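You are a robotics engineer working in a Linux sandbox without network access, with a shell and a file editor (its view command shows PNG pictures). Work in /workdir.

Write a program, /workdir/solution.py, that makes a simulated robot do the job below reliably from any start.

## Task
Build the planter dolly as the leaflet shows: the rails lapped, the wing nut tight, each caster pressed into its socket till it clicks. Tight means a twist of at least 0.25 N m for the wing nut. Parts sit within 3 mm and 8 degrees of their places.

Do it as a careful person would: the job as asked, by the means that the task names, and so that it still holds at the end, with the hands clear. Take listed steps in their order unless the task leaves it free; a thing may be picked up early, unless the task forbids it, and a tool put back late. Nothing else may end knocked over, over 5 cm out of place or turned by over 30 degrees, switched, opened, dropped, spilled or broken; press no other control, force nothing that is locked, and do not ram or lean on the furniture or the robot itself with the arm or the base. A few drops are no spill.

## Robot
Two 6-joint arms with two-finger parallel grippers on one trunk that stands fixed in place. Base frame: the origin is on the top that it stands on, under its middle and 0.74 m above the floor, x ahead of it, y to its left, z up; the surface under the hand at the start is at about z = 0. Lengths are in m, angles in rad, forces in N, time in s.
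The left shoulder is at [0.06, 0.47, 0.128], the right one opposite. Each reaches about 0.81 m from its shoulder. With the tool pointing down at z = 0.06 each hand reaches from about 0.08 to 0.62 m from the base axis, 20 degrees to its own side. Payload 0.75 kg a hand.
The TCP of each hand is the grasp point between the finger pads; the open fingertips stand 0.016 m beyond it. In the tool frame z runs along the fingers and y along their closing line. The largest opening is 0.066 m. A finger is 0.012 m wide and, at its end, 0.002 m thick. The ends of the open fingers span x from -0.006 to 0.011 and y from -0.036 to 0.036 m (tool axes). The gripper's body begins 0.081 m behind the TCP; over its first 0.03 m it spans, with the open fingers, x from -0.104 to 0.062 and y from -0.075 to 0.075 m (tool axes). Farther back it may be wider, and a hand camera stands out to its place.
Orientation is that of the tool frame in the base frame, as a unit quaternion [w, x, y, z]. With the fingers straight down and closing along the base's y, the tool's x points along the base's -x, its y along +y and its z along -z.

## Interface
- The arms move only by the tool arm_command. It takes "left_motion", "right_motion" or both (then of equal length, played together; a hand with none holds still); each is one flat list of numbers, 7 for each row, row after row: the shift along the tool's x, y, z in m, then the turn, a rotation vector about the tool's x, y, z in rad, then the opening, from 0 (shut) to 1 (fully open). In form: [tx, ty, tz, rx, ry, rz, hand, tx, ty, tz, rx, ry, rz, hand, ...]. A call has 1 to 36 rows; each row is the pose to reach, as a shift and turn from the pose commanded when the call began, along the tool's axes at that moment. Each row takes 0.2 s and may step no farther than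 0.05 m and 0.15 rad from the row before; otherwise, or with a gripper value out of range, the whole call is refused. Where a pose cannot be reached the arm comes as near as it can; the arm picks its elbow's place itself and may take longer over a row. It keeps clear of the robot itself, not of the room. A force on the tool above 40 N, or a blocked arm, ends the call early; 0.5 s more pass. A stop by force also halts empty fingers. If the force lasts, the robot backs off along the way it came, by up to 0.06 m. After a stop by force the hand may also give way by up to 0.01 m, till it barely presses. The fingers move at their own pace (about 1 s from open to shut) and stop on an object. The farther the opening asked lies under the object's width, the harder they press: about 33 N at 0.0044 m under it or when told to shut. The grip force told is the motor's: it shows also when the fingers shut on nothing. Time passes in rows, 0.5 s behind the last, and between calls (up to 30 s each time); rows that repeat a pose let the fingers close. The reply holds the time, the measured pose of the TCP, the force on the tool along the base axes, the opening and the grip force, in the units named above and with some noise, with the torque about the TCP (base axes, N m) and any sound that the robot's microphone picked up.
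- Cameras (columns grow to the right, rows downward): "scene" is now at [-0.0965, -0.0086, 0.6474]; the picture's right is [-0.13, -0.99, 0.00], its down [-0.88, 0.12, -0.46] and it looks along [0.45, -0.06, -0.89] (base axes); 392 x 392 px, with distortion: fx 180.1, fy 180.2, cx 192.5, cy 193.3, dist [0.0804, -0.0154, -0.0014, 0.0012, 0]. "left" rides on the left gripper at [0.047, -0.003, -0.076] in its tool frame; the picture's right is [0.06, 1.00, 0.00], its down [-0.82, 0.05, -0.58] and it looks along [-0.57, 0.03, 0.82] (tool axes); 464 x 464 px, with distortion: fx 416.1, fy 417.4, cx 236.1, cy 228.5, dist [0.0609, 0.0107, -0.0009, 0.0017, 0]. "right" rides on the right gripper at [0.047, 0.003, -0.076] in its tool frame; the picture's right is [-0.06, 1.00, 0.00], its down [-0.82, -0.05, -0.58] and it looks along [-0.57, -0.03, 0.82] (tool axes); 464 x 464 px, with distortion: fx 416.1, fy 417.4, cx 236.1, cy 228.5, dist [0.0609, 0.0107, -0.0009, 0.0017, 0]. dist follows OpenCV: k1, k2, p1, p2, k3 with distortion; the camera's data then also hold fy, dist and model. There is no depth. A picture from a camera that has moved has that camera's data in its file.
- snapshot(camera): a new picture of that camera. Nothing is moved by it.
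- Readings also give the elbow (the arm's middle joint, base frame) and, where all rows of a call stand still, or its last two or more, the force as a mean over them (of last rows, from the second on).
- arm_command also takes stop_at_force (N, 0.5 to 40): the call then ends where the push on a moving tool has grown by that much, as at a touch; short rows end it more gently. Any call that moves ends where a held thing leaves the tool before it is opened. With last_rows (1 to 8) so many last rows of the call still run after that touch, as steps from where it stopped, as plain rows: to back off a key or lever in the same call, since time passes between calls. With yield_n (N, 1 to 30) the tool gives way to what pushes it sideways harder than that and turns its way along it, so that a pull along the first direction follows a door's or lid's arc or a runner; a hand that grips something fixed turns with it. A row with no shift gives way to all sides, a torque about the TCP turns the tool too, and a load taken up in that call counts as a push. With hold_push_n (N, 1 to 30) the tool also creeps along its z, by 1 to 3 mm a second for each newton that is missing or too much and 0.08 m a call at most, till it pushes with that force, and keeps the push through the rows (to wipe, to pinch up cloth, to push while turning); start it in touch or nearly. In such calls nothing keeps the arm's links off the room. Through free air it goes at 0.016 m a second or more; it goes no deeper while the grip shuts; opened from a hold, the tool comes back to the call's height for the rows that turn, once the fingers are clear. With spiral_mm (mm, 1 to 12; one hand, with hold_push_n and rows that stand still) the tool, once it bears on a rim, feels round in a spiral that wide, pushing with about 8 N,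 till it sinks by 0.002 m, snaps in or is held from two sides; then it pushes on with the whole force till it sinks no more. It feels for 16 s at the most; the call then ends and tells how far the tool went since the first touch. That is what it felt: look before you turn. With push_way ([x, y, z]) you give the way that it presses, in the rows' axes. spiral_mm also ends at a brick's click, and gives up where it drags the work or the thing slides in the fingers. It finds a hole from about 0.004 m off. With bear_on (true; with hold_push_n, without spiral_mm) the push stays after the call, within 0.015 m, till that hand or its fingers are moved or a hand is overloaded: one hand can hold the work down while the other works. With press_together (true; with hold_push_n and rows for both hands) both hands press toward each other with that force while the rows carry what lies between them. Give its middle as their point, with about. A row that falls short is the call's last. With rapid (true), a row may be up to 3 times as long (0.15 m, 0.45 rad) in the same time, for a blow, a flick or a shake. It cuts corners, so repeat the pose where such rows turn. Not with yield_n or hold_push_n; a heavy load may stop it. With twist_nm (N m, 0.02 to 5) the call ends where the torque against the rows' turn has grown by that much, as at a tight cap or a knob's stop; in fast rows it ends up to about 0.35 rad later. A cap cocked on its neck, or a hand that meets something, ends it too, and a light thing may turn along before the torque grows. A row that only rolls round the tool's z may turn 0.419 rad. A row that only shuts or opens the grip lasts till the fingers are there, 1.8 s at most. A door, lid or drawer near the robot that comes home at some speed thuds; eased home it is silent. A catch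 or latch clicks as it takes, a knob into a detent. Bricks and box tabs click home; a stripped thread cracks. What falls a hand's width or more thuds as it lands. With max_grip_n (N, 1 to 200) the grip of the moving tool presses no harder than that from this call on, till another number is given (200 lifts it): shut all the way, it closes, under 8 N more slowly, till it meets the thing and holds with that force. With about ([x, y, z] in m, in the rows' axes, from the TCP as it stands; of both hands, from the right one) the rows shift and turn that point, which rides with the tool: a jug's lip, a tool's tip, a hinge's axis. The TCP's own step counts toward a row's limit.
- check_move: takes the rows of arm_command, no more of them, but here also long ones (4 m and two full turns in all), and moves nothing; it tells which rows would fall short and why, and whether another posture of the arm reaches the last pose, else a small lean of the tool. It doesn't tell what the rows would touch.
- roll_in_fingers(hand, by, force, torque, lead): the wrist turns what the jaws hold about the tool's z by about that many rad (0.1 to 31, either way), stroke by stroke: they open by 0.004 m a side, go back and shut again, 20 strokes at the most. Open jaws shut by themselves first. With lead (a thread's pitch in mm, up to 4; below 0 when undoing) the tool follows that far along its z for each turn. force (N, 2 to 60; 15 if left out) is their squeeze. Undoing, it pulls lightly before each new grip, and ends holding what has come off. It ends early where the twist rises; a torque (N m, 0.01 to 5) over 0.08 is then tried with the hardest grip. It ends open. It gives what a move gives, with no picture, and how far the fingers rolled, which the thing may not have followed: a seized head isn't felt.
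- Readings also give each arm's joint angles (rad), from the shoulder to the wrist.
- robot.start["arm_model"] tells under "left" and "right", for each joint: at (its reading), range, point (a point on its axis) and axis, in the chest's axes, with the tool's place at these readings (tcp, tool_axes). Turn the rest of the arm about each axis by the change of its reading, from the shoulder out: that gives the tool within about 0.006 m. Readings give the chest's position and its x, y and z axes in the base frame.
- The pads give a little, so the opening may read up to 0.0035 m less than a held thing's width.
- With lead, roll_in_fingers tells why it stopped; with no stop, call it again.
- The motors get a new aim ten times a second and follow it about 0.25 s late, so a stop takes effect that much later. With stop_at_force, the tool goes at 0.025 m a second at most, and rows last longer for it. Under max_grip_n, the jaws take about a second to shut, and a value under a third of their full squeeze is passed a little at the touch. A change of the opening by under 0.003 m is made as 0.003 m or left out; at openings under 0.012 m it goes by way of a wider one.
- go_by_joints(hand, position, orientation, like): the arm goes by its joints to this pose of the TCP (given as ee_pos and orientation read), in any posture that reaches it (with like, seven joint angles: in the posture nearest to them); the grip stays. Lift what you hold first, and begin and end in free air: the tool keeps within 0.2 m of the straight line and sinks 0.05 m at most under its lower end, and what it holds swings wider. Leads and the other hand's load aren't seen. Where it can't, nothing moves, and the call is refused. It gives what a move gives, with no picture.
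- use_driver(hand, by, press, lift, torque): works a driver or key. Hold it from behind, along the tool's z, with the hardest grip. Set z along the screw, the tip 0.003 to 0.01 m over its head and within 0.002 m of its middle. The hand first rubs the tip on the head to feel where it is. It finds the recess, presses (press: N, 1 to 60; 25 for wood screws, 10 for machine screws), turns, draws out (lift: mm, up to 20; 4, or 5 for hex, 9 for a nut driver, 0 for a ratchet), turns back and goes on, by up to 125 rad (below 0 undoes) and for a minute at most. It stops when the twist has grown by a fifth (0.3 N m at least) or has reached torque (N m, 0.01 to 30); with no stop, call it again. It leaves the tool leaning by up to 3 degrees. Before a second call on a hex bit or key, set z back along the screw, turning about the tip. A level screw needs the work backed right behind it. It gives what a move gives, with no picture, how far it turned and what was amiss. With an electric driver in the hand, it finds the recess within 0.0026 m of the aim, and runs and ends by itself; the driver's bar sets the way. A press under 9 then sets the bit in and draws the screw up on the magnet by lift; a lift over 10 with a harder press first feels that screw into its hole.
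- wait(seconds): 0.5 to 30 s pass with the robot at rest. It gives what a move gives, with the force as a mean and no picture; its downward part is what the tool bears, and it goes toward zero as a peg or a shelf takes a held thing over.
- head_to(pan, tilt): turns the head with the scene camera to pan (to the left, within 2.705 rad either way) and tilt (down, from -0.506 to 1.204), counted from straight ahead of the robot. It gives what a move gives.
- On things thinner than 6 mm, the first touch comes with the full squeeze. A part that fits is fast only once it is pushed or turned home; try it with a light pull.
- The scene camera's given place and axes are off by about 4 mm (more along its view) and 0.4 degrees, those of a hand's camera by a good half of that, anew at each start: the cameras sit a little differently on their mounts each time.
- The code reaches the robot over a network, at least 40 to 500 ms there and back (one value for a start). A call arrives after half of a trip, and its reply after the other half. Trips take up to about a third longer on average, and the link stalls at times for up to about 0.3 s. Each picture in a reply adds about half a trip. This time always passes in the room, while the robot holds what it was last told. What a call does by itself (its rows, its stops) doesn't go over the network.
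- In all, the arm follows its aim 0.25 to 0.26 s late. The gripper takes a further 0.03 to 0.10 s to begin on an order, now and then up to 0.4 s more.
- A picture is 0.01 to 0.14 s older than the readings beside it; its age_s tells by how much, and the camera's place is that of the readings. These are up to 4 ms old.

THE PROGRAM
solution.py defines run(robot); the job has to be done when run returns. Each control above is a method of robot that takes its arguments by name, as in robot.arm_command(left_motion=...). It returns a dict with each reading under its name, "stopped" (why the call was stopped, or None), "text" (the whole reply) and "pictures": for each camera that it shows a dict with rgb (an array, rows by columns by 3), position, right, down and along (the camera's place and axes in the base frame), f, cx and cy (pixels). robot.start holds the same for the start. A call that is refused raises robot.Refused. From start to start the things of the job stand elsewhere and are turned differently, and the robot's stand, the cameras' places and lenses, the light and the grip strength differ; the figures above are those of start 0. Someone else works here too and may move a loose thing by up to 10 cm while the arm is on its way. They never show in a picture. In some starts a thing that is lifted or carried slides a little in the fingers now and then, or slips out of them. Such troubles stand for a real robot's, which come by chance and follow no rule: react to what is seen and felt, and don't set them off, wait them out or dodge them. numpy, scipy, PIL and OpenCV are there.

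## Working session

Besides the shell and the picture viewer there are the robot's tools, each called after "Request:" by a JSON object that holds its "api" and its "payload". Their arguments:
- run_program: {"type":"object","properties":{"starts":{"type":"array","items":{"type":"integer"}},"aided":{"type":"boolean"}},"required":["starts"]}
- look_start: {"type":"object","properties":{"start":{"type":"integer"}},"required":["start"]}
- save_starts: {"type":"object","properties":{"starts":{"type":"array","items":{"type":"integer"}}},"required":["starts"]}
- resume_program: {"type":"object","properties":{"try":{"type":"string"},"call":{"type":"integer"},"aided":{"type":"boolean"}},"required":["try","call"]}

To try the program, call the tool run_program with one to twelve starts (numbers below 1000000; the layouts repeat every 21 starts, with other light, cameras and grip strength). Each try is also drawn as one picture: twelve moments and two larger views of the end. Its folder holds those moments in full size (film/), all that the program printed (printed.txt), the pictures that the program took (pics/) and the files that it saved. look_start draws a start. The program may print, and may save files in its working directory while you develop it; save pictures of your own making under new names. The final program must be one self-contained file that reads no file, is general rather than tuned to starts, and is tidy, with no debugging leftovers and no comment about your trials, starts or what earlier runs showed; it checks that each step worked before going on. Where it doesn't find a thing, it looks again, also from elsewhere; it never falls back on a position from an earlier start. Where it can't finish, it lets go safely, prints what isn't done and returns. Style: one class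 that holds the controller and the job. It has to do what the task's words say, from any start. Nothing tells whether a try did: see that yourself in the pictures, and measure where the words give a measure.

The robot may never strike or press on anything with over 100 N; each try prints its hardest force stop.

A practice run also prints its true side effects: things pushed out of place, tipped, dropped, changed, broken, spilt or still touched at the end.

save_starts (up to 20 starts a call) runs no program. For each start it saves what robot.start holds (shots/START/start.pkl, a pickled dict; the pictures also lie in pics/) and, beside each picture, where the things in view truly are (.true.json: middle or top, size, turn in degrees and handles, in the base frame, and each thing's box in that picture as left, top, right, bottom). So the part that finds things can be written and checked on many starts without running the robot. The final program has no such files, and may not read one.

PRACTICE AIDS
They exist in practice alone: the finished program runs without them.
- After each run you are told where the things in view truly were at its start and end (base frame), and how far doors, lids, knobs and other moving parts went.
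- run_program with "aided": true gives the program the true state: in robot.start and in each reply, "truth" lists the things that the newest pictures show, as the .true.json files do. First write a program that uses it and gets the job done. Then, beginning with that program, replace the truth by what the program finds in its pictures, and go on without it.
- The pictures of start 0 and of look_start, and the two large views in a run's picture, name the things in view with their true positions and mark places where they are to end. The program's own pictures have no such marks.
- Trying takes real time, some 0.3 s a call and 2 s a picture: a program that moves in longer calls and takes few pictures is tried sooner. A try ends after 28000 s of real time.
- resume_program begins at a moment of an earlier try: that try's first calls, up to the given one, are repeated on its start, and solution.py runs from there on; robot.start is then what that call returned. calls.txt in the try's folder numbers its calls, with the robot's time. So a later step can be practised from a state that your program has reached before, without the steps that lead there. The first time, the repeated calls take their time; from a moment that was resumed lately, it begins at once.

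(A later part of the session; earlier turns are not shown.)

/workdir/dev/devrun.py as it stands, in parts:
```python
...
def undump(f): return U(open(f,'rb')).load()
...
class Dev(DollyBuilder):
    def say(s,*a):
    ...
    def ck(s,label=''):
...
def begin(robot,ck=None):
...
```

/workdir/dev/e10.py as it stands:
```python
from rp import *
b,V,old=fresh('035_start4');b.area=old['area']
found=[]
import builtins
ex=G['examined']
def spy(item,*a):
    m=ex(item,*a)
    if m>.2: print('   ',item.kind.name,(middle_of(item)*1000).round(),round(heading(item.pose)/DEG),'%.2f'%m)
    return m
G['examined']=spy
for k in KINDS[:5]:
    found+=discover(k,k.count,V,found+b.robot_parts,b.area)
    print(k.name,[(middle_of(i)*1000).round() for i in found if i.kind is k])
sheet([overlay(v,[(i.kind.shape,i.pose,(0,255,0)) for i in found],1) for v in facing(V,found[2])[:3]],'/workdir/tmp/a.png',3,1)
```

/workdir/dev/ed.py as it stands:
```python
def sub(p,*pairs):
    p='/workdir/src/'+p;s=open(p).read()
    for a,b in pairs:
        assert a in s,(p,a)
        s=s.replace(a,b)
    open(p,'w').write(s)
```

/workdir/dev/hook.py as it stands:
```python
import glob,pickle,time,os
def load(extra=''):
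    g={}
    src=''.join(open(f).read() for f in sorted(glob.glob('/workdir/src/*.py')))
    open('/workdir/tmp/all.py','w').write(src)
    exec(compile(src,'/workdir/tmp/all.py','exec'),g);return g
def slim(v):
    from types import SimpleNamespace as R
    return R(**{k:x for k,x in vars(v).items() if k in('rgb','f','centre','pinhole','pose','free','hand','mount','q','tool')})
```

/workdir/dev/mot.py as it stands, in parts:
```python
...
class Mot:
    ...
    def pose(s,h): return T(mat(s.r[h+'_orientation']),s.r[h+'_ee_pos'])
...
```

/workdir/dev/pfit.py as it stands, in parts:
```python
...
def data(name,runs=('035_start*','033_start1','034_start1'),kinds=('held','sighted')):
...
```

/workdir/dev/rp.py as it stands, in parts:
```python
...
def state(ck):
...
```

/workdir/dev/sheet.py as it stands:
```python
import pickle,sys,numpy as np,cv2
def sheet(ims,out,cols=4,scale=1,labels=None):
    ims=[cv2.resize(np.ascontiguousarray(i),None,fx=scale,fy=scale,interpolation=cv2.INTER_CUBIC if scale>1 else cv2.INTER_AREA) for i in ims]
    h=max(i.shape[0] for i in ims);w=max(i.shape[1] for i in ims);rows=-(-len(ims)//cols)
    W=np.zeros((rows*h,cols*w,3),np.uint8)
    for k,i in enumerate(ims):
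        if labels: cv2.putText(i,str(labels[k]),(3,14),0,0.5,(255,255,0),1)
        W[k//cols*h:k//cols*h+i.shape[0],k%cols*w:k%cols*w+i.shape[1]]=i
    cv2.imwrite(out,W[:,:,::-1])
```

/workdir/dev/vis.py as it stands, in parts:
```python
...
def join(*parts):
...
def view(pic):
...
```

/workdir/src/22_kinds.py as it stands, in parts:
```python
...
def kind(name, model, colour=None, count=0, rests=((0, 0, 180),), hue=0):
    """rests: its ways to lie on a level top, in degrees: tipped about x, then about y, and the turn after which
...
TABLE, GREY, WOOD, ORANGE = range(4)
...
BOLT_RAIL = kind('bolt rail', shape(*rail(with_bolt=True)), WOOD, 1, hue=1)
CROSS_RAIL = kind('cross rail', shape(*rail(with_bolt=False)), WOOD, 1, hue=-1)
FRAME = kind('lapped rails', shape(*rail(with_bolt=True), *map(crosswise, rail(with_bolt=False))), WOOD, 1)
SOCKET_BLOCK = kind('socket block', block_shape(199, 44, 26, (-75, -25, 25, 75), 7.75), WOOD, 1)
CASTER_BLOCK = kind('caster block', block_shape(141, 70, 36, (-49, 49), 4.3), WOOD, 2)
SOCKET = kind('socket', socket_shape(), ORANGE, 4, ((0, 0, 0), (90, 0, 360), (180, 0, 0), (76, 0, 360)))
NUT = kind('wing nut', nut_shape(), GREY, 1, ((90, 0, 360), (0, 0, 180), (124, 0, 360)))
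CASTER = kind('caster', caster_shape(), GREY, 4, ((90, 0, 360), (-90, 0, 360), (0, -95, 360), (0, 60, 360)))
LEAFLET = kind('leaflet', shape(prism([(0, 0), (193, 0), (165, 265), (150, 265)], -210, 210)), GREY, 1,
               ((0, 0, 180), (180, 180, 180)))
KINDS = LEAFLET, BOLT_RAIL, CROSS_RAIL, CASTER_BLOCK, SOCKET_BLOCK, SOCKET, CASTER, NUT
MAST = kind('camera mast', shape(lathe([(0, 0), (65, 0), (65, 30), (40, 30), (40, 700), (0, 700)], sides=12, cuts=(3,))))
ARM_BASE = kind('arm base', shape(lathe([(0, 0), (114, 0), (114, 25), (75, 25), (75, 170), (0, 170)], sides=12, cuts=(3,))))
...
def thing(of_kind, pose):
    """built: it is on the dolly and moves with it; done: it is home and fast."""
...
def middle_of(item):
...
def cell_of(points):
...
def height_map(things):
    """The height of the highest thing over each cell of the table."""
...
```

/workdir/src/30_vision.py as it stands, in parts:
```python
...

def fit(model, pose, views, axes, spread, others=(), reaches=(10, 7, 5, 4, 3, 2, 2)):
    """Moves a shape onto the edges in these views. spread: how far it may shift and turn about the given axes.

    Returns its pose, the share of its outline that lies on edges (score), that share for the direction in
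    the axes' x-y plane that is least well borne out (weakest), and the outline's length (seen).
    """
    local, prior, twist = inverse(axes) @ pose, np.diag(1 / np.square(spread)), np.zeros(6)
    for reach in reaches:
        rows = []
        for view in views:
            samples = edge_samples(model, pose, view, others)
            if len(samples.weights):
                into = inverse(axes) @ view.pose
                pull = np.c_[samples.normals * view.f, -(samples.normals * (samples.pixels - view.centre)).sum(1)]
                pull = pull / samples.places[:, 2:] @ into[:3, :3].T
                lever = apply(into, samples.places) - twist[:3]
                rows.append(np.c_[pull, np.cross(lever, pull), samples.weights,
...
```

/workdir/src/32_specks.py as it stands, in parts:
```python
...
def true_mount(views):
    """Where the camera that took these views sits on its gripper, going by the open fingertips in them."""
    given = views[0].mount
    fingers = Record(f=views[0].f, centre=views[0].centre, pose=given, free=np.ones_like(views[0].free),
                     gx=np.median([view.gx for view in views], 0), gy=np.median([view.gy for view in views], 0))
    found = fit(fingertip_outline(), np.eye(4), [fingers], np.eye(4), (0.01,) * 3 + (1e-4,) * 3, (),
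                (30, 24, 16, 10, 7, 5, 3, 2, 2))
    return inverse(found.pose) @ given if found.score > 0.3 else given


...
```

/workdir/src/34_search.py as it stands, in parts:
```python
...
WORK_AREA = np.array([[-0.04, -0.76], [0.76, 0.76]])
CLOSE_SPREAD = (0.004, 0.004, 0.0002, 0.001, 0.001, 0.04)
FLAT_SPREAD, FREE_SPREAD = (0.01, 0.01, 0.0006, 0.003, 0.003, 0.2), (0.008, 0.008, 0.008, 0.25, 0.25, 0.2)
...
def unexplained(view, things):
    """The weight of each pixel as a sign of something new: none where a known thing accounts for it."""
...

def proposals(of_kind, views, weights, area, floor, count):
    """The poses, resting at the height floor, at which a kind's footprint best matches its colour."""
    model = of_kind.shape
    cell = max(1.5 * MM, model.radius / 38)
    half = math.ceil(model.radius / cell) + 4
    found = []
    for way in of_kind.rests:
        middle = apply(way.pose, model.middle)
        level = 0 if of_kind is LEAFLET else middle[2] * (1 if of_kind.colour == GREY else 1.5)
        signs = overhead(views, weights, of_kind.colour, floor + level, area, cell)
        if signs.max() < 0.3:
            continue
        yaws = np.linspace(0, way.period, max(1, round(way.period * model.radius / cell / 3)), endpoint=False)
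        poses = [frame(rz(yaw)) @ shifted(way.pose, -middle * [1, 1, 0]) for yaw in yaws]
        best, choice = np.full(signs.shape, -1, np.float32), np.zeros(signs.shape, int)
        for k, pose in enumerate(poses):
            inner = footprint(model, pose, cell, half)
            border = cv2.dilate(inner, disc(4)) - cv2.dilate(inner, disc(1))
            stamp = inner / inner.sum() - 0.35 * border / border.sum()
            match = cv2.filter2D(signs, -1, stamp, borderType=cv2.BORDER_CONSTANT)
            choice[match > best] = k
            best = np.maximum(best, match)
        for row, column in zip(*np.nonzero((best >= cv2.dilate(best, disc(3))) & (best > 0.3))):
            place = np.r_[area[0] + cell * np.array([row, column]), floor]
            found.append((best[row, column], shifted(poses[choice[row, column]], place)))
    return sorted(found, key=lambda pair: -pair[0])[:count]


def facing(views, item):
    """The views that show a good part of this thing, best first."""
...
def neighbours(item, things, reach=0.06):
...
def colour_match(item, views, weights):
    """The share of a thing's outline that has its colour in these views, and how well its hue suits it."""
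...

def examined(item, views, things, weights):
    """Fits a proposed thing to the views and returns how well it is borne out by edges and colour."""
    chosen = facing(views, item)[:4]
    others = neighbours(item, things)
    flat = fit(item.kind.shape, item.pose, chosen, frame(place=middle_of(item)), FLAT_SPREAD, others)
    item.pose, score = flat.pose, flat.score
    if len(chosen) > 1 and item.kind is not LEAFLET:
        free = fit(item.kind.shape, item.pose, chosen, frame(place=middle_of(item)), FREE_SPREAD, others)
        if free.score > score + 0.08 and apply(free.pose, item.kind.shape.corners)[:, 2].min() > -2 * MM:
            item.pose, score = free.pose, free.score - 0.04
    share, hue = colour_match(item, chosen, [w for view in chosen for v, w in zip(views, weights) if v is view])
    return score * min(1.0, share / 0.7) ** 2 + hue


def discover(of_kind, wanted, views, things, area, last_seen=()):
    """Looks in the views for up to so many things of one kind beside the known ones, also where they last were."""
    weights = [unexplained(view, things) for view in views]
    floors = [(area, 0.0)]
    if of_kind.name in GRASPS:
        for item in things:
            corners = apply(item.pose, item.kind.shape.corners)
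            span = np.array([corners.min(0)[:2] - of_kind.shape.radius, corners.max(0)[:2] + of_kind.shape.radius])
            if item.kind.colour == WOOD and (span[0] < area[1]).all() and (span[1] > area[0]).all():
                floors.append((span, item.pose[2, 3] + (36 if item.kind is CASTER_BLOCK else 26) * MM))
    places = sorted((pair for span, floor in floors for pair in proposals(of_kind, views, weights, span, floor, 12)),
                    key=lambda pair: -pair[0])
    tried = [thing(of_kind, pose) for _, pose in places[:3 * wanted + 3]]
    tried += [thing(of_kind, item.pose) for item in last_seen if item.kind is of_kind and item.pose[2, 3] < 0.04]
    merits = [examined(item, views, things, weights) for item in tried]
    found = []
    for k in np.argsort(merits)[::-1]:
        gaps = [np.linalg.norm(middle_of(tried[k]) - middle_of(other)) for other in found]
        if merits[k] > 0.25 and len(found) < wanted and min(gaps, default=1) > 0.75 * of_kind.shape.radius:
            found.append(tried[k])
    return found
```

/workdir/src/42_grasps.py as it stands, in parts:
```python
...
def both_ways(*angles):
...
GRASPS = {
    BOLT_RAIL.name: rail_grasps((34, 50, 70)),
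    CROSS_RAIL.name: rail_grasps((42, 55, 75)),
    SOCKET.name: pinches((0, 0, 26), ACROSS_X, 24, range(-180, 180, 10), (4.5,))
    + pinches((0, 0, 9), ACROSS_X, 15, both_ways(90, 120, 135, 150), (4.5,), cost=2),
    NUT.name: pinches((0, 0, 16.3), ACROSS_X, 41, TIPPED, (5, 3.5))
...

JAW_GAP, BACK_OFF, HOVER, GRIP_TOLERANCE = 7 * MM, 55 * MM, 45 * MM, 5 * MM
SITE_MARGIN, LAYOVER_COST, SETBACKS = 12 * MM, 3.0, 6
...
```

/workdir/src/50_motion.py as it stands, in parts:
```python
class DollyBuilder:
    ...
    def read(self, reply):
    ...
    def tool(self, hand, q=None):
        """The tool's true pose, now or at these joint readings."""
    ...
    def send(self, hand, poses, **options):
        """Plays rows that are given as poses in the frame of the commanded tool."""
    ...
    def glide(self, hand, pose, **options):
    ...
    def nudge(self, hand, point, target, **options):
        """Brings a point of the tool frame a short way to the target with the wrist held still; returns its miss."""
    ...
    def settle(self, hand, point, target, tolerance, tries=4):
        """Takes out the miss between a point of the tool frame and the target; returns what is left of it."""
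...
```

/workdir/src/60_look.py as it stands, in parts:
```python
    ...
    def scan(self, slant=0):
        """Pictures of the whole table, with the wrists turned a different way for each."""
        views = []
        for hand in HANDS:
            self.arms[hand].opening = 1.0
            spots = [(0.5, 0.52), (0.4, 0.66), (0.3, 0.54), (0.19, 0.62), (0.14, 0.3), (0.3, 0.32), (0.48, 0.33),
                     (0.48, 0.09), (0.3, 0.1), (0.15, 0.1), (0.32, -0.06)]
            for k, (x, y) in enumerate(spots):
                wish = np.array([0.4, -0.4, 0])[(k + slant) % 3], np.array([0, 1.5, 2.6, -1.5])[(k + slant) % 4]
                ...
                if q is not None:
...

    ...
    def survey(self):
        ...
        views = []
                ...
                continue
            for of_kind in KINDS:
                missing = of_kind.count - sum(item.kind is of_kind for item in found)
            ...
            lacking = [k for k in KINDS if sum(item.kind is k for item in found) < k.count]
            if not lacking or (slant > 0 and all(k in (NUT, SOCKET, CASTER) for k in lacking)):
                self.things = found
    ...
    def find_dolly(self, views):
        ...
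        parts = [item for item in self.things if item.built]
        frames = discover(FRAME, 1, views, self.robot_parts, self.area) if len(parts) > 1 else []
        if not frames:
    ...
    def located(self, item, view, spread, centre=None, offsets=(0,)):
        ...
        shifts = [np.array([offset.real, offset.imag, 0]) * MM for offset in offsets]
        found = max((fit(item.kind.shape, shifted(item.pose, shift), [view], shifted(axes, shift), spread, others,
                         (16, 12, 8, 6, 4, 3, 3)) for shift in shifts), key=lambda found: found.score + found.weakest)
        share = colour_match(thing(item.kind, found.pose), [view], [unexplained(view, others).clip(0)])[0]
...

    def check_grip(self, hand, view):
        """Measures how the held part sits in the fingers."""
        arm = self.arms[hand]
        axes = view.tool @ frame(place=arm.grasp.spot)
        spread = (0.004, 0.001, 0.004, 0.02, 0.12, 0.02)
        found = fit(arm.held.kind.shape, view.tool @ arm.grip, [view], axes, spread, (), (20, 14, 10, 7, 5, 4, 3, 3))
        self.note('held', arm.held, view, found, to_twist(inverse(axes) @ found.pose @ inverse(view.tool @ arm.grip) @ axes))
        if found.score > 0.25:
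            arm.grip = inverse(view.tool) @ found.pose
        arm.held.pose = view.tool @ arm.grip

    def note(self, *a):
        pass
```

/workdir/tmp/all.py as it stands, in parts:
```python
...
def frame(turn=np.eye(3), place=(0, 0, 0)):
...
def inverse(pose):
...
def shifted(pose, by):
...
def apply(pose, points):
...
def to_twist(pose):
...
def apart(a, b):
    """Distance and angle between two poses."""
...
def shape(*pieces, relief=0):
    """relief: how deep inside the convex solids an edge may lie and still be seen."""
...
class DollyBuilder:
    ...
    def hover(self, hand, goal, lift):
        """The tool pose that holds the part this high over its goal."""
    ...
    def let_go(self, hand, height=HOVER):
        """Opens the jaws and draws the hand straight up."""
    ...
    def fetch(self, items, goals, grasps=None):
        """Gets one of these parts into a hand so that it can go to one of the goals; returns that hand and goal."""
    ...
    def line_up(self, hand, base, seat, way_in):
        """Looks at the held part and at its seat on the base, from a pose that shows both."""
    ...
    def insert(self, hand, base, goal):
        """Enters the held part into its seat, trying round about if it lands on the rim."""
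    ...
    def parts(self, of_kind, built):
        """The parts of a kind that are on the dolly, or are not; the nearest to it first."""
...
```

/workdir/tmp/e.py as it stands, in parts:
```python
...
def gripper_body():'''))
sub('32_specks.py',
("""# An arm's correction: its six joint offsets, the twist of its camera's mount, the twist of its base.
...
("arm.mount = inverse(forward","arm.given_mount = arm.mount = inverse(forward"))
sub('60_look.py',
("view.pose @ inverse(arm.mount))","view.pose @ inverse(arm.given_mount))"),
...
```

View /workdir/tmp/a.png

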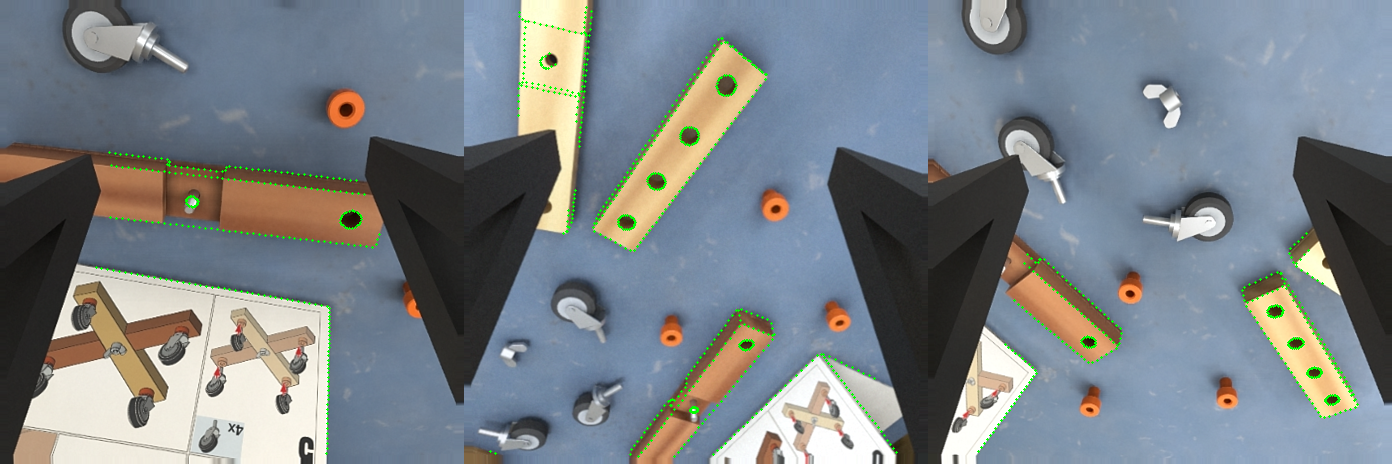

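```bash
cd /workdir; python3 - <<'E'
import sys;sys.path.insert(0,'dev')
from ed import sub
s=open('src/34_search.py').read()
a=s.index("def examined(")
sub('34_search.py',(s[a:],'''def examined(item, views, things, weights):
    """Fits a proposed thing to the views and returns how well it is borne out by edges and colour."""
    chosen = facing(views, item)[:4]
    others = neighbours(item, things)
    flat = max((fit(item.kind.shape, item.pose, chosen, frame(place=middle_of(item)), FLAT_SPREAD, others, reach)
                for reach in ((10, 22) if item.kind.colour == WOOD else (10,))), key=lambda found: found.score)
    item.pose, score = flat.pose, flat.score
    if len(chosen) > 1 and item.kind is not LEAFLET:
        free = fit(item.kind.shape, item.pose, chosen, frame(place=middle_of(item)), FREE_SPREAD, others)
        if free.score > score + 0.08 and apply(free.pose, item.kind.shape.corners)[:, 2].min() > -2 * MM:
            item.pose, score = free.pose, free.score - 0.04
    share, hue = colour_match(item, chosen, [w for view in chosen for v, w in zip(views, weights) if v is view])
    return score * min(1.0, share / 0.7) ** 2 + hue


def candidates(of_kind, count, views, things, weights, area):
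    """Likely things of a kind, on the table or on top of the wooden things."""
    floors = [(area, 0.0)]
    for item in things if of_kind.name in GRASPS else ():
        corners = apply(item.pose, item.kind.shape.corners)
        span = np.array([corners.min(0)[:2] - of_kind.shape.radius, corners.max(0)[:2] + of_kind.shape.radius])
        if item.kind.colour == WOOD:
            floors.append((span, item.pose[2, 3] + (36 if item.kind is CASTER_BLOCK else 26) * MM))
    places = [pair for span, floor in floors for pair in proposals(of_kind, views, weights, span, floor)]
    return [thing(of_kind, pose) for _, pose in sorted(places, key=lambda pair: -pair[0])[:count]]


def discover(kinds, views, things, area, last_seen=()):
    """Looks in the views, also where they last were, for the things of these kinds that are not among the known."""
    weights = [unexplained(view, things) for view in views]
    missing = {k.name: k.count - sum(item.kind is k for item in things) for k in kinds}
    tried = [item for k in kinds if missing[k.name]
             for item in candidates(k, 3 * missing[k.name] + 3, views, things, weights, area)]
    tried += [thing(item.kind, item.pose) for item in last_seen if missing.get(item.kind.name)]
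    merits = [examined(item, views, things, weights) for item in tried]
    found = []
    for merit, item in sorted(zip(merits, tried), key=lambda pair: -pair[0]):
        if merit > 0.25 and missing[item.kind.name]:
            if (height_map(found)[cell_of(apply(item.pose, item.kind.shape.skin))] > 0).mean() < 0.3:
                found.append(item)
                missing[item.kind.name] -= 1
    return found


'''),("def proposals(of_kind, views, weights, area, floor, count):","def proposals(of_kind, views, weights, area, floor):"),
("    return sorted(found, key=lambda pair: -pair[0])[:count]\n","    return sorted(found, key=lambda pair: -pair[0])[:12]\n"),
("CLOSE_SPREAD = (0.004, 0.004, 0.0002, 0.001, 0.001, 0.04)","CLOSE_SPREAD = (0.004, 0.004, 0.0003, 0.001, 0.001, 0.04)"))
sub('30_vision.py',("others=(), reaches=(10, 7, 5, 4, 3, 2, 2)):","others=(), farthest=10):"),
("""    Returns its pose,""","""    The edges are sought up to farthest pixels off at first, then ever nearer.
    Returns its pose,"""),
("    for reach in reaches:\n","    for reach in [r for r in (30, 22, 15, 10, 7, 5, 4, 3, 2, 2) if r <= farthest]:\n"))
sub('32_specks.py',("""(0.01,) * 3 + (1e-4,) * 3, (),
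                (30, 24, 16, 10, 7, 5, 3, 2, 2))""","(0.01,) * 3 + (1e-4,) * 3, (), 30)"))
sub('22_kinds.py',("KINDS = LEAFLET, BOLT_RAIL, CROSS_RAIL, CASTER_BLOCK, SOCKET_BLOCK, SOCKET, CASTER, NUT\n","SEARCHES = (LEAFLET,), (BOLT_RAIL, CROSS_RAIL, CASTER_BLOCK, SOCKET_BLOCK), (SOCKET,), (CASTER,), (NUT,)\n"))
s=open('src/60_look.py').read()
a=s.index("            for of_kind in KINDS:");b=s.index("            if not lacking")
a2=s.index("    def check_grip");b2=s.index("    def note")
sub('60_look.py',(s[a:b],'''            for kinds in SEARCHES:
                found += discover(kinds, views, found + self.robot_parts, self.area, loose)
            lacking = [k for kinds in SEARCHES for k in kinds if sum(item.kind is k for item in found) < k.count]
'''),("        views = []\n        for slant in range(3):","        views, loose = [], [item for item in self.things if not item.done]\n        for slant in range(3):"),
("discover(FRAME, 1, views,","discover([FRAME], views,"),
("""spread, others,
                         (16, 12, 8, 6, 4, 3, 3)) for shift in shifts), key=lambda found: found.score + found.weakest)""","""spread, others, 15)
                     for shift in shifts), key=lambda found: found.score + found.weakest)"""),
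(s[a2:b2],'''    def check_grip(self, hand, view):
        """Measures how the held part sits in the fingers, allowing for a slide or a swing between them."""
        arm = self.arms[hand]
        axes = view.tool @ frame(place=arm.grasp.spot)
        local, found = inverse(axes) @ view.tool @ arm.grip, None
        for k, (x, z, swing) in enumerate(SLIPS):
            slip = frame(ry(swing), (x, 0, z))
            trial = fit(arm.held.kind.shape, axes @ slip @ local, [view], axes @ slip, GRIP_SPREAD, (), 15)
            if found is None or trial.score > found.score + 0.03:
                found = trial
            if found.score > 0.42 and k >= 6:
                break
        self.note('held', arm.held, view, found, to_twist(inverse(axes) @ found.pose @ inverse(view.tool @ arm.grip) @ axes))
        if found.score > 0.25:
            arm.grip = inverse(view.tool) @ found.pose
        arm.held.pose = view.tool @ arm.grip

'''))
sub('42_grasps.py',("JAW_GAP, BACK_OFF","""GRIP_SPREAD = (0.004, 0.001, 0.004, 0.05, 0.08, 0.05)
SLIPS = sorted(itertools.product((0, 0.005, -0.005), (0, 0.005, -0.005, 0.01), (0, *both_ways(0.15, 0.3, 0.5))),
               key=lambda slip: np.linalg.norm(np.multiply(slip, (30, 30, 1))))
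JAW_GAP, BACK_OFF"""))
E
cd dev; sed -i 's/for k in KINDS\[:5\]:/for k in SEARCHES:/; s/discover(k,k.count,V/discover(k,V/; s/print(k.name,.*/print([(i.kind.name,(middle_of(i)*1000).round()) for i in found if any(i.kind is j for j in k)],time.process_time())/' e10.py; python3 e10.py | grep -v '^    '
cat > e11.py <<'E'
from pfit import *
b=state('035_start4/ck854.pkl')
for name in sys.argv[1:]:
  for d in data(name,kinds=('held',)):
    k=REG['k:'+name];h=d.v.hand;arm=b.arms[h];arm.held=thing(k,d.before);arm.grip=inverse(d.v.tool)@d.before;arm.grasp=Record(spot=np.array([.004,0,.011]))
    b.note=lambda w,it,v,f,t:print(d.f[4:-5],'%.2f'%f.score,fmt(t),end=' ');t=time.process_time();b.check_grip(h,d.v);print('%.1fs'%(time.process_time()-t))
E
python3 e11.py caster 'wing nut' 'cross rail' | awk '$2<0.46 || /v1007|v931|v864|v754|v110 /'
```

```text
[('leaflet', array([ 689., -193.,  132.]))] 6.600660959
[('cross rail', array([160., 137.,  13.])), ('bolt rail', array([ 489., -136.,   19.])), ('caster block', array([ 212., -415.,   18.])), ('caster block', array([ 318., -456.,   18.])), ('socket block', array([279., 125.,  14.]))] 10.034659998
[('socket', array([174., -67.,  16.])), ('socket', array([537.,  73.,  15.])), ('socket', array([384., 140.,  16.])), ('socket', array([393., -46.,  16.]))] 12.954927397
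[('caster', array([301., -84.,  13.])), ('caster', array([ 324., -309.,   13.])), ('caster', array([  95., -266.,   14.])), ('caster', array([ 392., -200.,   13.]))] 21.600081545
[('wing nut', array([ 264., -182.,    9.]))] 24.607512334
start2/v1007 0.48 [[-1.9 -0.9  1. ] mm [1.5 3.4 0.4] deg] 0.3s
start2/v864 0.50 [[ 1.9 -0.2  0.3] mm [ 3.  -0.7 -3.6] deg] 0.1s
start2/v931 0.43 [[ 1.4 -1.2 -3. ] mm [-1.   0.5 -1.5] deg] 0.1s
start2/v946 0.44 [[ 1.6 -1.1 -2.2] mm [-0.8  0.7 -2. ] deg] 0.1s
start2/v957 0.43 [[ 1.7 -1.  -2.3] mm [-0.2  0.8 -1.4] deg] 0.1s
start2/v972 0.41 [[ 1.7 -1.  -2.4] mm [-0.7 -0.2 -1.8] deg] 1.3s
start2/v982 0.41 [[ 1.6 -1.  -2.2] mm [-0.5  0.5 -1.7] deg] 1.3s
start2/v997 0.42 [[ 1.6 -1.  -2.3] mm [-0.4  0.2 -1.5] deg] 0.1s
start3/v056 0.45 [[ 0.8 -0.8 -1.7] mm [-0.7 -1.2 -1. ] deg] 0.1s
start6/v162 0.40 [[-0.4  0.9  0.4] mm [ 0.5 -1.6  0.4] deg] 1.7s
start6/v684 0.45 [[ 0.6  0.9 -0.2] mm [-0.1  1.5 -0.4] deg] 0.1s
start6/v754 0.53 [[1.7 0.2 1.1] mm [-4.3 -1.4  4.9] deg] 0.1s
start2/v110 0.47 [[ 0.3 -0.6 -2.2] mm [-0.8  1.3  5.4] deg] 0.0s
start5/v148 0.40 [[-0.5 -1.4  0.1] mm [2.2 2.7 1. ] deg] 0.5s
```

```bash
cd /workdir; python3 - <<'E'
import sys;sys.path.insert(0,'dev')
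from ed import sub
s=open('src/42_grasps.py').read()
a=s.index("SLIPS = ");b=s.index("JAW_GAP, BACK_OFF")
sub('42_grasps.py',(s[a:b],'''SLIPS = [(0, 0, 0, roll, 0, yaw) for roll, yaw in ((0, 0), *itertools.product(both_ways(0.07), repeat=2))]
SLIPS += [(x, 0, z, 0, swing, 0) for swing in (0, *both_ways(0.15, 0.3, 0.5))
          for z in (0, 0.005, -0.005, 0.01) for x in (0, 0.005, -0.005)]
'''))
sub('60_look.py',("""        for k, (x, z, swing) in enumerate(SLIPS):
            slip = frame(ry(swing), (x, 0, z))
""","""        for k, slip in enumerate(map(from_twist, SLIPS)):
"""),("found.score + 0.03:\n                found = trial\n            if found.score > 0.42 and k >= 6:","found.score + 0.02:\n                found = trial\n            if found.score > 0.42 and k >= 13:"))
E
grep CK runs/035_start5/detail.txt | tr '\n' ' '; cd dev; python3 e11.py caster | grep -E "v931|v1007|v997"; cat >> devrun.py <<'E'
def rearm(b,run):
    a=undump(f'/workdir/runs/{run}/arms.pkl')
    for h in HANDS:
        for k in('given_mount','mount','correction','base'): setattr(b.arms[h],k,getattr(a[h],k))
E
python3 -c "
from rp import *
print(undump('/workdir/runs/035_start5/arms.pkl').keys())"
```

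```text
#47 CK  t=104 #83 CK  t=195 #124 CK  t=251 #138 CK  t=276 #192 CK  t=364 #328 CK  t=596 #355 CK  t=633 #367 CK  t=646 #418 CK  t=701 #428 CK  t=714 #473 CK  t=779 #486 CK  t=797 #534 CK  t=868 #545 CK  t=881 #572 CK  t=917 #587 CK  t=935 #653 CK  t=1066 #704 CK  t=1188 #779 CK  t=1294 #792 CK  t=1309 #825 CK  t=1356 #837 CK  t=1371 #869 CK  t=1411 #882 CK  t=1435 #882 CK  t=1435 start2/v1007 0.48 [[-1.9 -0.9  1. ] mm [1.5 3.4 0.4] deg] 0.3s
start2/v931 0.47 [[ 1.4 -1.3 -3. ] mm [-3.6  0.5 -3.9] deg] 0.2s
start2/v997 0.48 [[ 1.6 -1.1 -2.3] mm [-5.1  0.1 -6.3] deg] 0.2s
dict_keys(['left', 'right'])
```

```bash
cd /workdir; cat > solution.py <<'E'
import sys; sys.path.insert(0,'/workdir/dev')
from devrun import *
def run(robot):
    b=begin(robot,'035_start5/ck328.pkl');rearm(b,'035_start5')
    def trials(of_kind,offsets):
        items=b.parts(of_kind,False)
        seats=[(base,inverse(base.pose)@pose,pose) for base,pose in b.seats(of_kind)]
        goals=[p for *_,p in seats]
        st=b.stances
        def stances(poses,grasps,rooms,picking,hands=HANDS):
            return [w for w in st(poses,grasps,rooms,picking,hands) if picking or poses is not goals or ((w.pose@w.grasp.pose)[:3,:3]@[-.57,0,.82])[2]<-.55]
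        b.stances=stances
        hand,goal=b.fetch(items,goals)
        del b.stances
        base,seat,_=next(e for e in seats if e[2] is goal);item=b.arms[hand].held;way=ENTRIES[of_kind.name];arm=b.arms[hand]
        b.say('holding',hand,b.tool(hand)[:3,2]);b.ck()
        for off,F in offsets:
            b.line_up(hand,base,seat,way)
            goal=shifted(base.pose@seat,[off.real*MM,off.imag*MM,0])
            tip=apply(arm.grip,way.tip);mouth=apply(goal,way.tip)+UP*way.travel;true=apply(base.pose@seat,way.tip)+UP*way.travel
            for gap in(25*MM,9*MM): b.glide(hand,b.hover(hand,goal,way.travel+gap))
            b.nudge(hand,tip,mouth+UP*6*MM);b.settle(hand,tip,mouth+UP*3.5*MM,.8*MM,3)
            p0=(apply(b.tool(hand),tip)-true)*1000;t0=b.reply['time_s'];T0=b.tool(hand)
            b.send(hand,[np.eye(4)]*3,hold_push_n=F,spiral_mm=5,push_way=[float(x) for x in -b.tool(hand)[2,:3]])
            txt=[l for l in b.reply['text'].split('\n') if not l.startswith(('left_','right_','chest','head p','time'))]
            b.say('SPIRAL',F,p0,'->',(apply(b.tool(hand),tip)-true)*1000,'dt %.1f'%(b.reply['time_s']-t0),'turn %.1f'%(apart(T0,b.tool(hand))[1]/DEG),np.array(b.reply[hand+'_contact_force']),txt)
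            depth=(true-apply(b.tool(hand),tip))[2]
            if off is offsets[-1][0] or b.clicked: break
            b.arms[hand].play=np.zeros(6)
            want=shifted(b.tool(hand),UP*.04);b.glide(hand,want,stride=.006);b.say('lifted, miss',(b.tool(hand)-want)[:3,3]*1000)
        item.built,item.pose=True,base.pose@seat;b.let_go(hand);item.done=True
    b.quiet=('settle','feed','shut','down')
    trials(SOCKET,[(0j,5),(2.5+0j,5),(2.5j,5),(-3.5+0j,5),(-3.5j,3),(2+2j,3),(.1+0j,5)])
    b.clicked=False
    trials(CASTER,[(0j,4),(3.5+0j,4),(3.5j,4),(-3.5+0j,4),(-4.5j,3),(2+2j,3),(.1+0j,22)])
E
```

```text
(no output)
```

Request:
{"api": "resume_program", "payload": {"try": "runs/035_start5", "call": 328, "aided": true}}

```text
start 5: the program crashed; ended at 688 s after 40 calls; force stops 0; side effects: dol socket2 is still touched; picture: runs/036_start5/film.png
truly, at the start (base frame, m): bolt rail middle [0.448, -0.104, 0.02], turned 88.0 degrees; cross rail middle [0.33, 0.402, 0.013], turned -15.0 degrees; caster socket middle [0.483, 0.112, 0.016], turned 123.0 degrees; caster socket middle [0.225, 0.289, 0.016], turned -49.0 degrees; caster socket middle [0.2, 0.116, 0.016], turned -60.0 degrees; caster socket middle [0.142, 0.278, 0.016], turned 177.0 degrees; wing nut middle [0.273, 0.038, 0.009], turned -15.0 degrees; stem caster middle [0.315, -0.054, 0.013], turned -147.0 degrees; stem caster middle [0.071, -0.17, 0.013], turned -22.0 degrees; stem caster middle [0.313, -0.502, 0.013], turned -166.0 degrees; stem caster middle [0.447, -0.329, 0.013], turned -154.0 degrees; caster block middle [0.32, -0.355, 0.018], turned -90.0 degrees; caster block middle [0.215, -0.315, 0.018], turned -90.0 degrees; socket block middle [0.28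, 0.225, 0.013], turned -90.0 degrees; leaflet middle [0.642, -0.079, 0.133], turned -82.0 degrees
truly, at the end (base frame, m): bolt rail middle [0.257, -0.038, 0.02], turned 138.0 degrees; cross rail middle [0.257, -0.038, 0.013], turned 50.0 degrees; caster socket middle [0.483, 0.112, 0.016], turned 123.0 degrees; caster socket middle [0.225, 0.289, 0.016], turned -49.0 degrees; caster socket middle [0.174, 0.035, 0.12], turned -53.0 degrees; caster socket middle [0.142, 0.278, 0.016], turned 177.0 degrees; wing nut middle [0.257, -0.038, 0.038], turned -54.0 degrees; stem caster middle [0.399, 0.181, 0.013], turned 151.0 degrees; stem caster middle [0.071, -0.17, 0.013], turned -22.0 degrees; stem caster middle [0.313, -0.502, 0.013], turned -166.0 degrees; stem caster middle [0.447, -0.329, 0.013], turned -154.0 degrees; socket block middle [0.28, 0.225, 0.013], turned -90.0 degrees; caster block middle [0.32, -0.355, 0.018], turned -90.0 degrees; caster block middle [0.215, -0.315, 0.018], turned -90.0 degrees
.2 -0.3 -0.8] mm [0.2 0.2 0.3] deg]
#340 sighted bolt rail score 0.74/0.71 seen 145 0.988 [[0.2 1.5 0.2] mm [-0. -0. -0.] deg]
#347 SPIRAL 5 [-0.91  0.45  3.17] -> [ -4.07  -3.39 -18.32] dt 10.0 turn 1.0 [ 2.2 -6.4  7.6] ["left joints allow a turn about the tool's z of: [4.538, -1.396]", 'the left tool went since the first touch: [-0.0045, 0.0006, -0.0189]', 'stopped in row 3 (left hand): it sank and bears again, or is held from two sides; the commanded pose is now the measured one']
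#348 lifted, miss [ 0.3  1.4 -5.3]
#350 held socket score 0.56/0.50 seen 156 [[ 0.  0. -0.] mm [-0.  -0.2 -0. ] deg]
#350 sighted bolt rail score 0.73/0.68 seen 136 0.994 [[-2.5  0.9  0.1] mm [ 0.  -0.   1.3] deg]
#357 SPIRAL 5 [ 3.22 -1.56  4.17] -> [-5.1  -2.92  0.53] dt 17.7 turn 1.0 [  2.5 -11.4   8.3] ["left joints allow a turn about the tool's z of: [4.712, -1.396]", 'the left tool went since the first touch: [-0.0088, 0.0001, -0.0001]']
#358 lifted, miss [ -1.66   5.82 -10.01]
#360 held socket score 0.56/0.47 seen 156 [[ 0.  -0.  -0.2] mm [-0.5 -0.   0. ] deg]
#360 sighted bolt rail score 0.70/0.69 seen 143 0.996 [[-6.   4.9  0.1] mm [ 0.  -0.   1.7] deg]
#365 SPIRAL 5 [-0.09  2.74  3.06] -> [ -9.52   2.47 -18.49] dt 13.4 turn 0.6 [  0.6 -12.9   8.1] ["left joints allow a turn about the tool's z of: [4.712, -1.222]", 'the left tool went since the first touch: [-0.0104, 0.0024, -0.0002]']
#366 lifted, miss [  1.3    6.81 -11.17]
#368 held socket score 0.56/0.50 seen 156 [[-0.   0.  -0.1] mm [0.3 0.3 0.1] deg]
#368 sighted bolt rail score 0.46/0.07 seen 136 0.996 [[ 1.3 -4.4  0. ] mm [ 0.  -0.  -1.9] deg]
Traceback (most recent call last):
  File "solution.py", line 33, in run
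    trials(SOCKET,[(0j,5),(2.5+0j,5),(2.5j,5),(-3.5+0j,5),(-3.5j,3),(2+2j,3),(.1+0j,5)])
    ~~~~~~^^^^^^^^^^^^^^^^^^^^^^^^^^^^^^^^^^^^^^^^^^^^^^^^^^^^^^^^^^^^^^^^^^^^^^^^^^^^^^
  File "solution.py", line 18, in trials
    b.line_up(hand,base,seat,way)
    ~~~~~~~~~^^^^^^^^^^^^^^^^^^^^
  File "/workdir/tmp/all.py", line 1551, in line_up
    self.confirm(base, view, mouth[:3, 3])
    ~~~~~~~~~~~~^^^^^^^^^^^^^^^^^^^^^^^^^^
  File "/workdir/tmp/all.py", line 1285, in confirm
    raise RuntimeError(f'the {item.kind.name} is not where it was')
RuntimeError: the bolt rail is not where it was
```

```bash
cd /workdir/dev; cat > e12.py <<'E'
import glob,re,numpy as np
np.set_printoptions(precision=1,suppress=True,linewidth=200)
free=[];seqs=[]
for f in glob.glob('../runs/035*/detail.txt')+['../runs/033_start1/detail.txt']:
    seq=[]
    for l in open(f):
        w=l.split()
        if w[1]=='feed':
            a=[np.array(x.split(),float) for x in re.findall(r'\[([^\]]*)\]',l)];seq.append((a[0],a[1]))
        elif seq:
            seqs.append((f[8:18]+w[0],l.split()[1:4],seq));seq=[]
for n,t,s in seqs:
    for (p0,f0),(p1,f1) in zip(s,s[1:]):
        if p0[2]-p1[2]>2.8: free.append(f1[2])
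print('free Fz pct',np.percentile(free,[1,10,50,90,97,99,100]),len(free))
for n,t,s in seqs:
    if t[0]=='insert' and -s[-1][0][2]<12 : print(n,t[1],' '.join('(%.1f %.1f|%.1f F%.0f)'%(*p[:2],-p[2],f[2]) for p,f in s))
E
python3 e12.py
```

```text
free Fz pct [-1.9 -0.5  2.5  4.1  5.   9.5 20.1] 222
035_start5#103 cross (2.5 -1.2|-6.5 F-0)
035_start5#192 wing (1.0 1.6|-1.7 F3) (0.2 -0.0|0.6 F6) (0.3 -0.3|3.0 F2) (0.2 -0.8|6.1 F10) (-0.0 -0.9|6.3 F18) (0.2 -0.6|6.5 F21)
035_start5#388 socket (0.3 0.1|-0.2 F0) (1.5 -1.4|2.6 F3) (2.4 -1.9|2.6 F10) (2.9 -2.3|2.8 F17)
035_start5#400 socket (1.8 -1.1|-4.1 F-1)
035_start5#727 caster (1.2 -0.1|-1.0 F-1) (-0.2 -1.1|1.2 F2) (0.4 -2.1|1.4 F4) (0.8 -2.2|1.4 F6)
035_start5#742 caster (0.0 1.3|-0.4 F0) (0.2 0.5|3.1 F1) (1.4 0.7|3.1 F4) (2.5 0.1|3.4 F9)
035_start5#756 caster (0.3 -0.1|0.1 F2) (1.1 -0.7|0.9 F2) (1.5 -0.6|1.1 F9)
035_start6#258 wing (0.3 0.5|0.5 F4) (0.2 0.3|1.0 F7) (-0.2 -0.1|3.2 F-0) (-0.4 -0.5|6.3 F20) (-0.3 -0.4|6.8 F21) (0.1 0.0|7.8 F22)
035_start6#504 socket (0.4 1.1|-2.2 F2) (0.1 0.2|1.6 F4) (-0.4 -0.0|3.1 F3) (0.9 0.3|3.9 F9)
035_start6#518 socket (-0.7 -1.1|1.3 F-1) (-0.4 -0.7|3.3 F1) (0.0 -0.1|3.7 F7)
035_start6#535 socket (-0.4 -0.6|1.8 F0) (-0.5 0.2|4.3 F1) (0.2 0.0|8.3 F2) (0.2 0.8|10.3 F5) (0.0 1.0|11.4 F14) (0.4 1.2|11.7 F17)
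035_start2#148 wing (-0.2 -0.4|-4.1 F4) (0.2 -0.8|-3.2 F8)
035_start2#161 wing (-0.3 -0.6|-3.5 F1) (-0.3 -0.3|-2.0 F7)
035_start2#172 wing (-0.2 -0.2|-0.8 F1) (-0.5 -0.4|5.0 F0) (-0.4 -0.5|5.2 F12) (-0.3 -0.7|5.2 F16)
035_start2#369 socket (-0.2 1.2|1.2 F1) (0.2 -0.2|1.2 F5) (0.1 -0.3|1.2 F8)
035_start2#382 socket (0.1 -0.9|-3.0 F1) (-0.1 -0.8|-1.4 F2)
035_start2#393 socket (0.3 -0.2|0.2 F-1) (0.3 -0.4|0.5 F2) (0.3 -0.5|0.5 F9)
035_start2#407 socket (-0.4 -0.1|0.5 F2) (-0.4 -0.1|0.5 F4) (-0.1 -0.7|0.6 F9)
035_start2#417 socket (-0.8 1.1|1.1 F1) (-0.4 0.3|1.0 F5) (-0.4 0.1|1.0 F8)
035_start2#428 socket (-0.2 0.2|0.2 F0) (-0.1 -0.1|0.3 F4) (0.1 -0.2|0.3 F7)
035_start2#504 socket (-0.6 -0.5|-3.9 F1) (0.3 -0.2|-2.3 F2)
035_start2#590 socket (0.4 0.9|-3.8 F3) (0.1 -0.9|-4.8 F-2)
035_start2#602 socket (1.1 -1.4|-3.1 F3)
035_start2#615 socket (-0.3 -1.9|-1.1 F-1) (0.1 -1.9|0.2 F12)
035_start2#801 caster (-0.2 0.3|2.6 F0) (0.4 0.4|3.4 F6) (1.1 0.5|3.4 F12)
035_start2#944 caster (0.5 -0.5|-2.4 F0) (-0.1 0.1|1.1 F-1) (-0.2 -0.2|2.9 F2) (0.2 -0.9|2.9 F6)
035_start2#955 caster (1.5 0.3|-1.8 F0) (1.7 -0.8|1.6 F0) (1.7 -0.7|3.6 F4) (1.9 -1.0|3.6 F6)
035_start2#970 caster (-0.3 0.5|1.1 F0) (1.4 -1.0|3.7 F1) (2.1 -2.4|3.4 F4) (3.0 -3.7|3.7 F8)
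035_start2#980 caster (0.2 0.2|-0.0 F-1) (0.1 -0.2|2.2 F0) (-0.1 -0.7|3.5 F4) (0.5 -1.9|3.5 F7)
035_start2#995 caster (1.0 0.5|0.3 F1) (0.6 0.2|3.4 F2) (0.8 -0.9|3.8 F5) (2.1 -2.0|3.9 F7)
035_start2#1005 caster (-0.0 -0.5|-0.9 F2) (0.6 -1.2|-0.6 F6)
035_start4#241 wing (-0.6 -1.3|0.7 F2) (-0.4 -1.3|5.6 F-1) (-0.4 -0.8|5.6 F8) (0.1 0.8|6.1 F15)
035_start4#470 socket (-0.3 -0.7|-2.3 F-2) (-0.6 1.0|0.6 F4) (-0.4 -0.2|1.3 F-1) (-0.3 -1.2|1.4 F2)
035_start4#487 socket (0.6 -0.4|-3.5 F-2) (0.8 -0.3|-0.7 F-2) (0.3 -1.7|-0.7 F2) (1.0 1.8|4.6 F4) (1.0 2.0|5.1 F-0) (1.0 0.7|7.0 F2)
035_start4#694 caster (-0.8 0.4|-2.2 F1) (0.1 0.6|-1.1 F0)
035_start4#707 caster (-0.1 0.7|-3.9 F0) (-0.2 0.9|-3.7 F1)
035_start4#830 caster (-1.2 0.9|-0.1 F-1) (0.3 1.2|2.0 F6) (1.4 1.9|2.3 F12) (3.1 2.7|3.5 F14)
035_start7#114 cross (-0.5 -0.6|-1.1 F-2) (-0.1 -1.6|-0.4 F1)
035_start7#127 cross (-1.3 2.3|1.1 F-2) (0.5 -1.6|0.6 F-0)
035_start7#141 cross (0.7 0.1|-1.2 F1) (0.1 0.9|0.5 F-1) (0.1 0.6|1.1 F4)
035_start7#153 cross (-0.3 -0.2|0.8 F-3) (-0.2 -0.7|2.5 F6) (-0.2 0.2|3.0 F3)
035_start7#166 cross (0.1 -0.4|3.5 F4) (-0.6 -1.4|8.6 F3) (-1.0 -1.4|10.4 F11) (-1.0 -1.5|10.5 F17)
033_start1#298 wing (-0.4 -1.0|1.9 F-1) (-0.3 -0.4|5.3 F1) (-0.2 -0.3|5.4 F14) (-0.2 0.5|6.1 F18)
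033_start1#892 socket (-0.9 1.0|0.3 F-1) (1.2 -1.8|0.3 F-1) (-0.3 -0.9|4.1 F8) (-0.3 -0.9|4.2 F6) (-0.4 -2.8|4.2 F12)
```

```bash
cd /workdir; awk '{n=substr($1,2)+0} n>=262 && n<=313' runs/035_start2/detail.txt | grep -v settle | cut -c1-140; grep -A4 "insert socket" runs/035_start5/detail.txt >/dev/null; grep press runs/035_start5/detail.txt | cut -c1-70 | head -12;  grep press runs/035_start6/detail.txt | cut -c1-70 | sed -n 3,10p
```

```text
#263 shut left [[ 0.2  0.4 -0.1] mm [-0.5  0.1  1.1] deg] 16.300
#264 stroke -0.328 [294.94  60.18  48.39] 26.489 -0.010 16.300
#265 stroke -0.133 [294.76  60.07  48.41] 26.450 -0.020 16.300
#266 stroke 0.067 [294.65  60.07  48.31] 26.410 0.020 16.300
#267 stroke 0.266 [294.48  59.97  48.23] 26.371 0.020 16.300
#268 stroke 0.466 [294.19  60.25  48.26] 26.331 -0.010 16.300
#269 stroke 0.662 [293.99  60.36  48.26] 26.292 -0.030 16.300
#270 stroke 0.863 [293.79  60.36  48.15] 26.252 -0.010 16.300
#271 stroke 1.065 [293.7   60.44  48.17] 26.212 0.020 16.300
#272 stroke 1.262 [293.6   60.44  48.17] 26.173 0.010 16.300
#273 stroke 1.464 [293.5   60.65  48.07] 26.132 -0.030 16.300
#274 stroke 1.663 [293.4   60.75  48.07] 26.093 -0.010 16.300
#275 stroke 1.862 [293.3   60.95  47.97] 26.053 0.030 16.300
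#276 stroke 2.065 [293.39  61.14  47.97] 26.013 -0.030 16.300
#277 stroke 2.263 [293.4   61.33  47.79] 26.000 0.060 16.300
#278 stroke 2.467 [293.2   61.53  47.59] 26.000 0.030 16.300
#279 stroke 2.598 [292.91  61.72  47.41] 26.000 0.010 16.300
#283 sighted lapped rails score 0.58/0.47 seen 263 0.997 [[-0.6 -0.3 -0.2] mm [-0.  -0.   0.1] deg]
#283 sighted wing nut score 0.42/0.29 seen 139 0.997 [[-0.   0.4 -0.5] mm [ 0.  -0.   0.6] deg]
#285 shut left [[ 0.1 -0.7 -0.8] mm [0.1 0.3 0.5] deg] 16.300
#286 stroke -0.387 [294.47  59.33  49.05] 26.000 0.010 16.300
#287 stroke -0.186 [294.38  59.24  48.55] 26.000 0.050 16.300
#288 stroke 0.018 [293.99  59.23  48.27] 26.000 0.040 16.300
#289 stroke 0.211 [293.6   59.41  47.7 ] 26.000 0.220 16.300
#290 stroke 0.278 [293.31  59.31  46.41] 26.000 0.150 16.600
#291 stroke 0.351 [293.31  59.61  45.72] 26.000 0.090 16.600
#292 stroke 0.559 [292.81  59.82  44.32] 26.000 0.050 16.600
#293 stroke 0.742 [293.01  60.02  43.51] 26.000 0.270 16.300
#294 stroke 0.813 [292.92  60.02  43.42] 26.000 0.310 16.300
#298 sighted lapped rails score 0.52/0.28 seen 248 0.954 [[ 7.3 -2.2  0. ] mm [-0.  -0.   0.2] deg]
#298 sighted wing nut score 0.14/0.07 seen 152 0.967 [[ 0.  -0.  -0.1] mm [-0.  -0.   4.8] deg]
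#303 shut left [[ 0.9 -0.8 -0.3] mm [ 0.4  0.5 -0.3] deg] 16.300
#304 stroke -2.188 [302.4   57.27  48.68] 26.000 0.460 16.600
#305 stroke -2.110 [302.94  58.24  47.75] 26.000 0.470 16.600
#312 CK  t=554
#136 press 8 [ 0.81  1.07 -0.11] [ 4.8  8.2 16. ] False False
#137 press 8 [ 0.83  1.03 -0.1 ] [ 1.4  0.8 11.9] False False
#365 press 8 [0.25 0.9  1.29] [ 0.9 -6.3 15.8] False False
#366 press 8 [0.25 1.   1.39] [-1.9  2.3 11. ] False False
#426 press 8 [-2.18  3.16  6.46] [ 1.7 -2.   3.3] False False
#427 press 8 [-2.69  3.93  1.15] [ 0.9 -1.6 11.2] False False
#484 press 8 [0.81 0.38 0.02] [-0.6 -1.  12. ] False False
#485 press 8 [0.81 0.68 0.12] [ 0.3  1.  13.6] False False
#543 press 8 [-0.62 -0.57  0.  ] [ 1.6  2.7 17.6] False False
#544 press 8 [-0.62 -0.57  0.  ] [ 1.2  3.3 18.7] False False
#584 press 10 [ 0.2  -1.57  0.02] [ 0.  -0.3 15.5] False False
#585 press 13 [ 0.32 -2.51 -1.35] [-0.5 -1.9 19.5] False False
#433 press 8 [-0.16 -0.73  1.58] [-2.2 -5.3 10.1] False False
#434 press 8 [-0.16 -0.75  1.58] [-2.7 -4.6 13.7] False False
#476 press 8 [0.16 0.25 1.5 ] [ 1.8  0.4 17.2] False False
#477 press 8 [0.18 0.24 1.41] [ 1.   0.4 16.4] False False
#550 press 8 [ 0.12 -0.46  1.66] [-2.2 -1.2 13.8] False False
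#551 press 8 [ 0.12 -0.46  1.66] [-1.2 -1.  13.6] False False
#605 press 8 [-0.01  0.46  1.47] [ 0.9  0.2 15.8] False False
#606 press 8 [0.02 0.48 1.38] [ 0.8  0.7 16. ] False False
```

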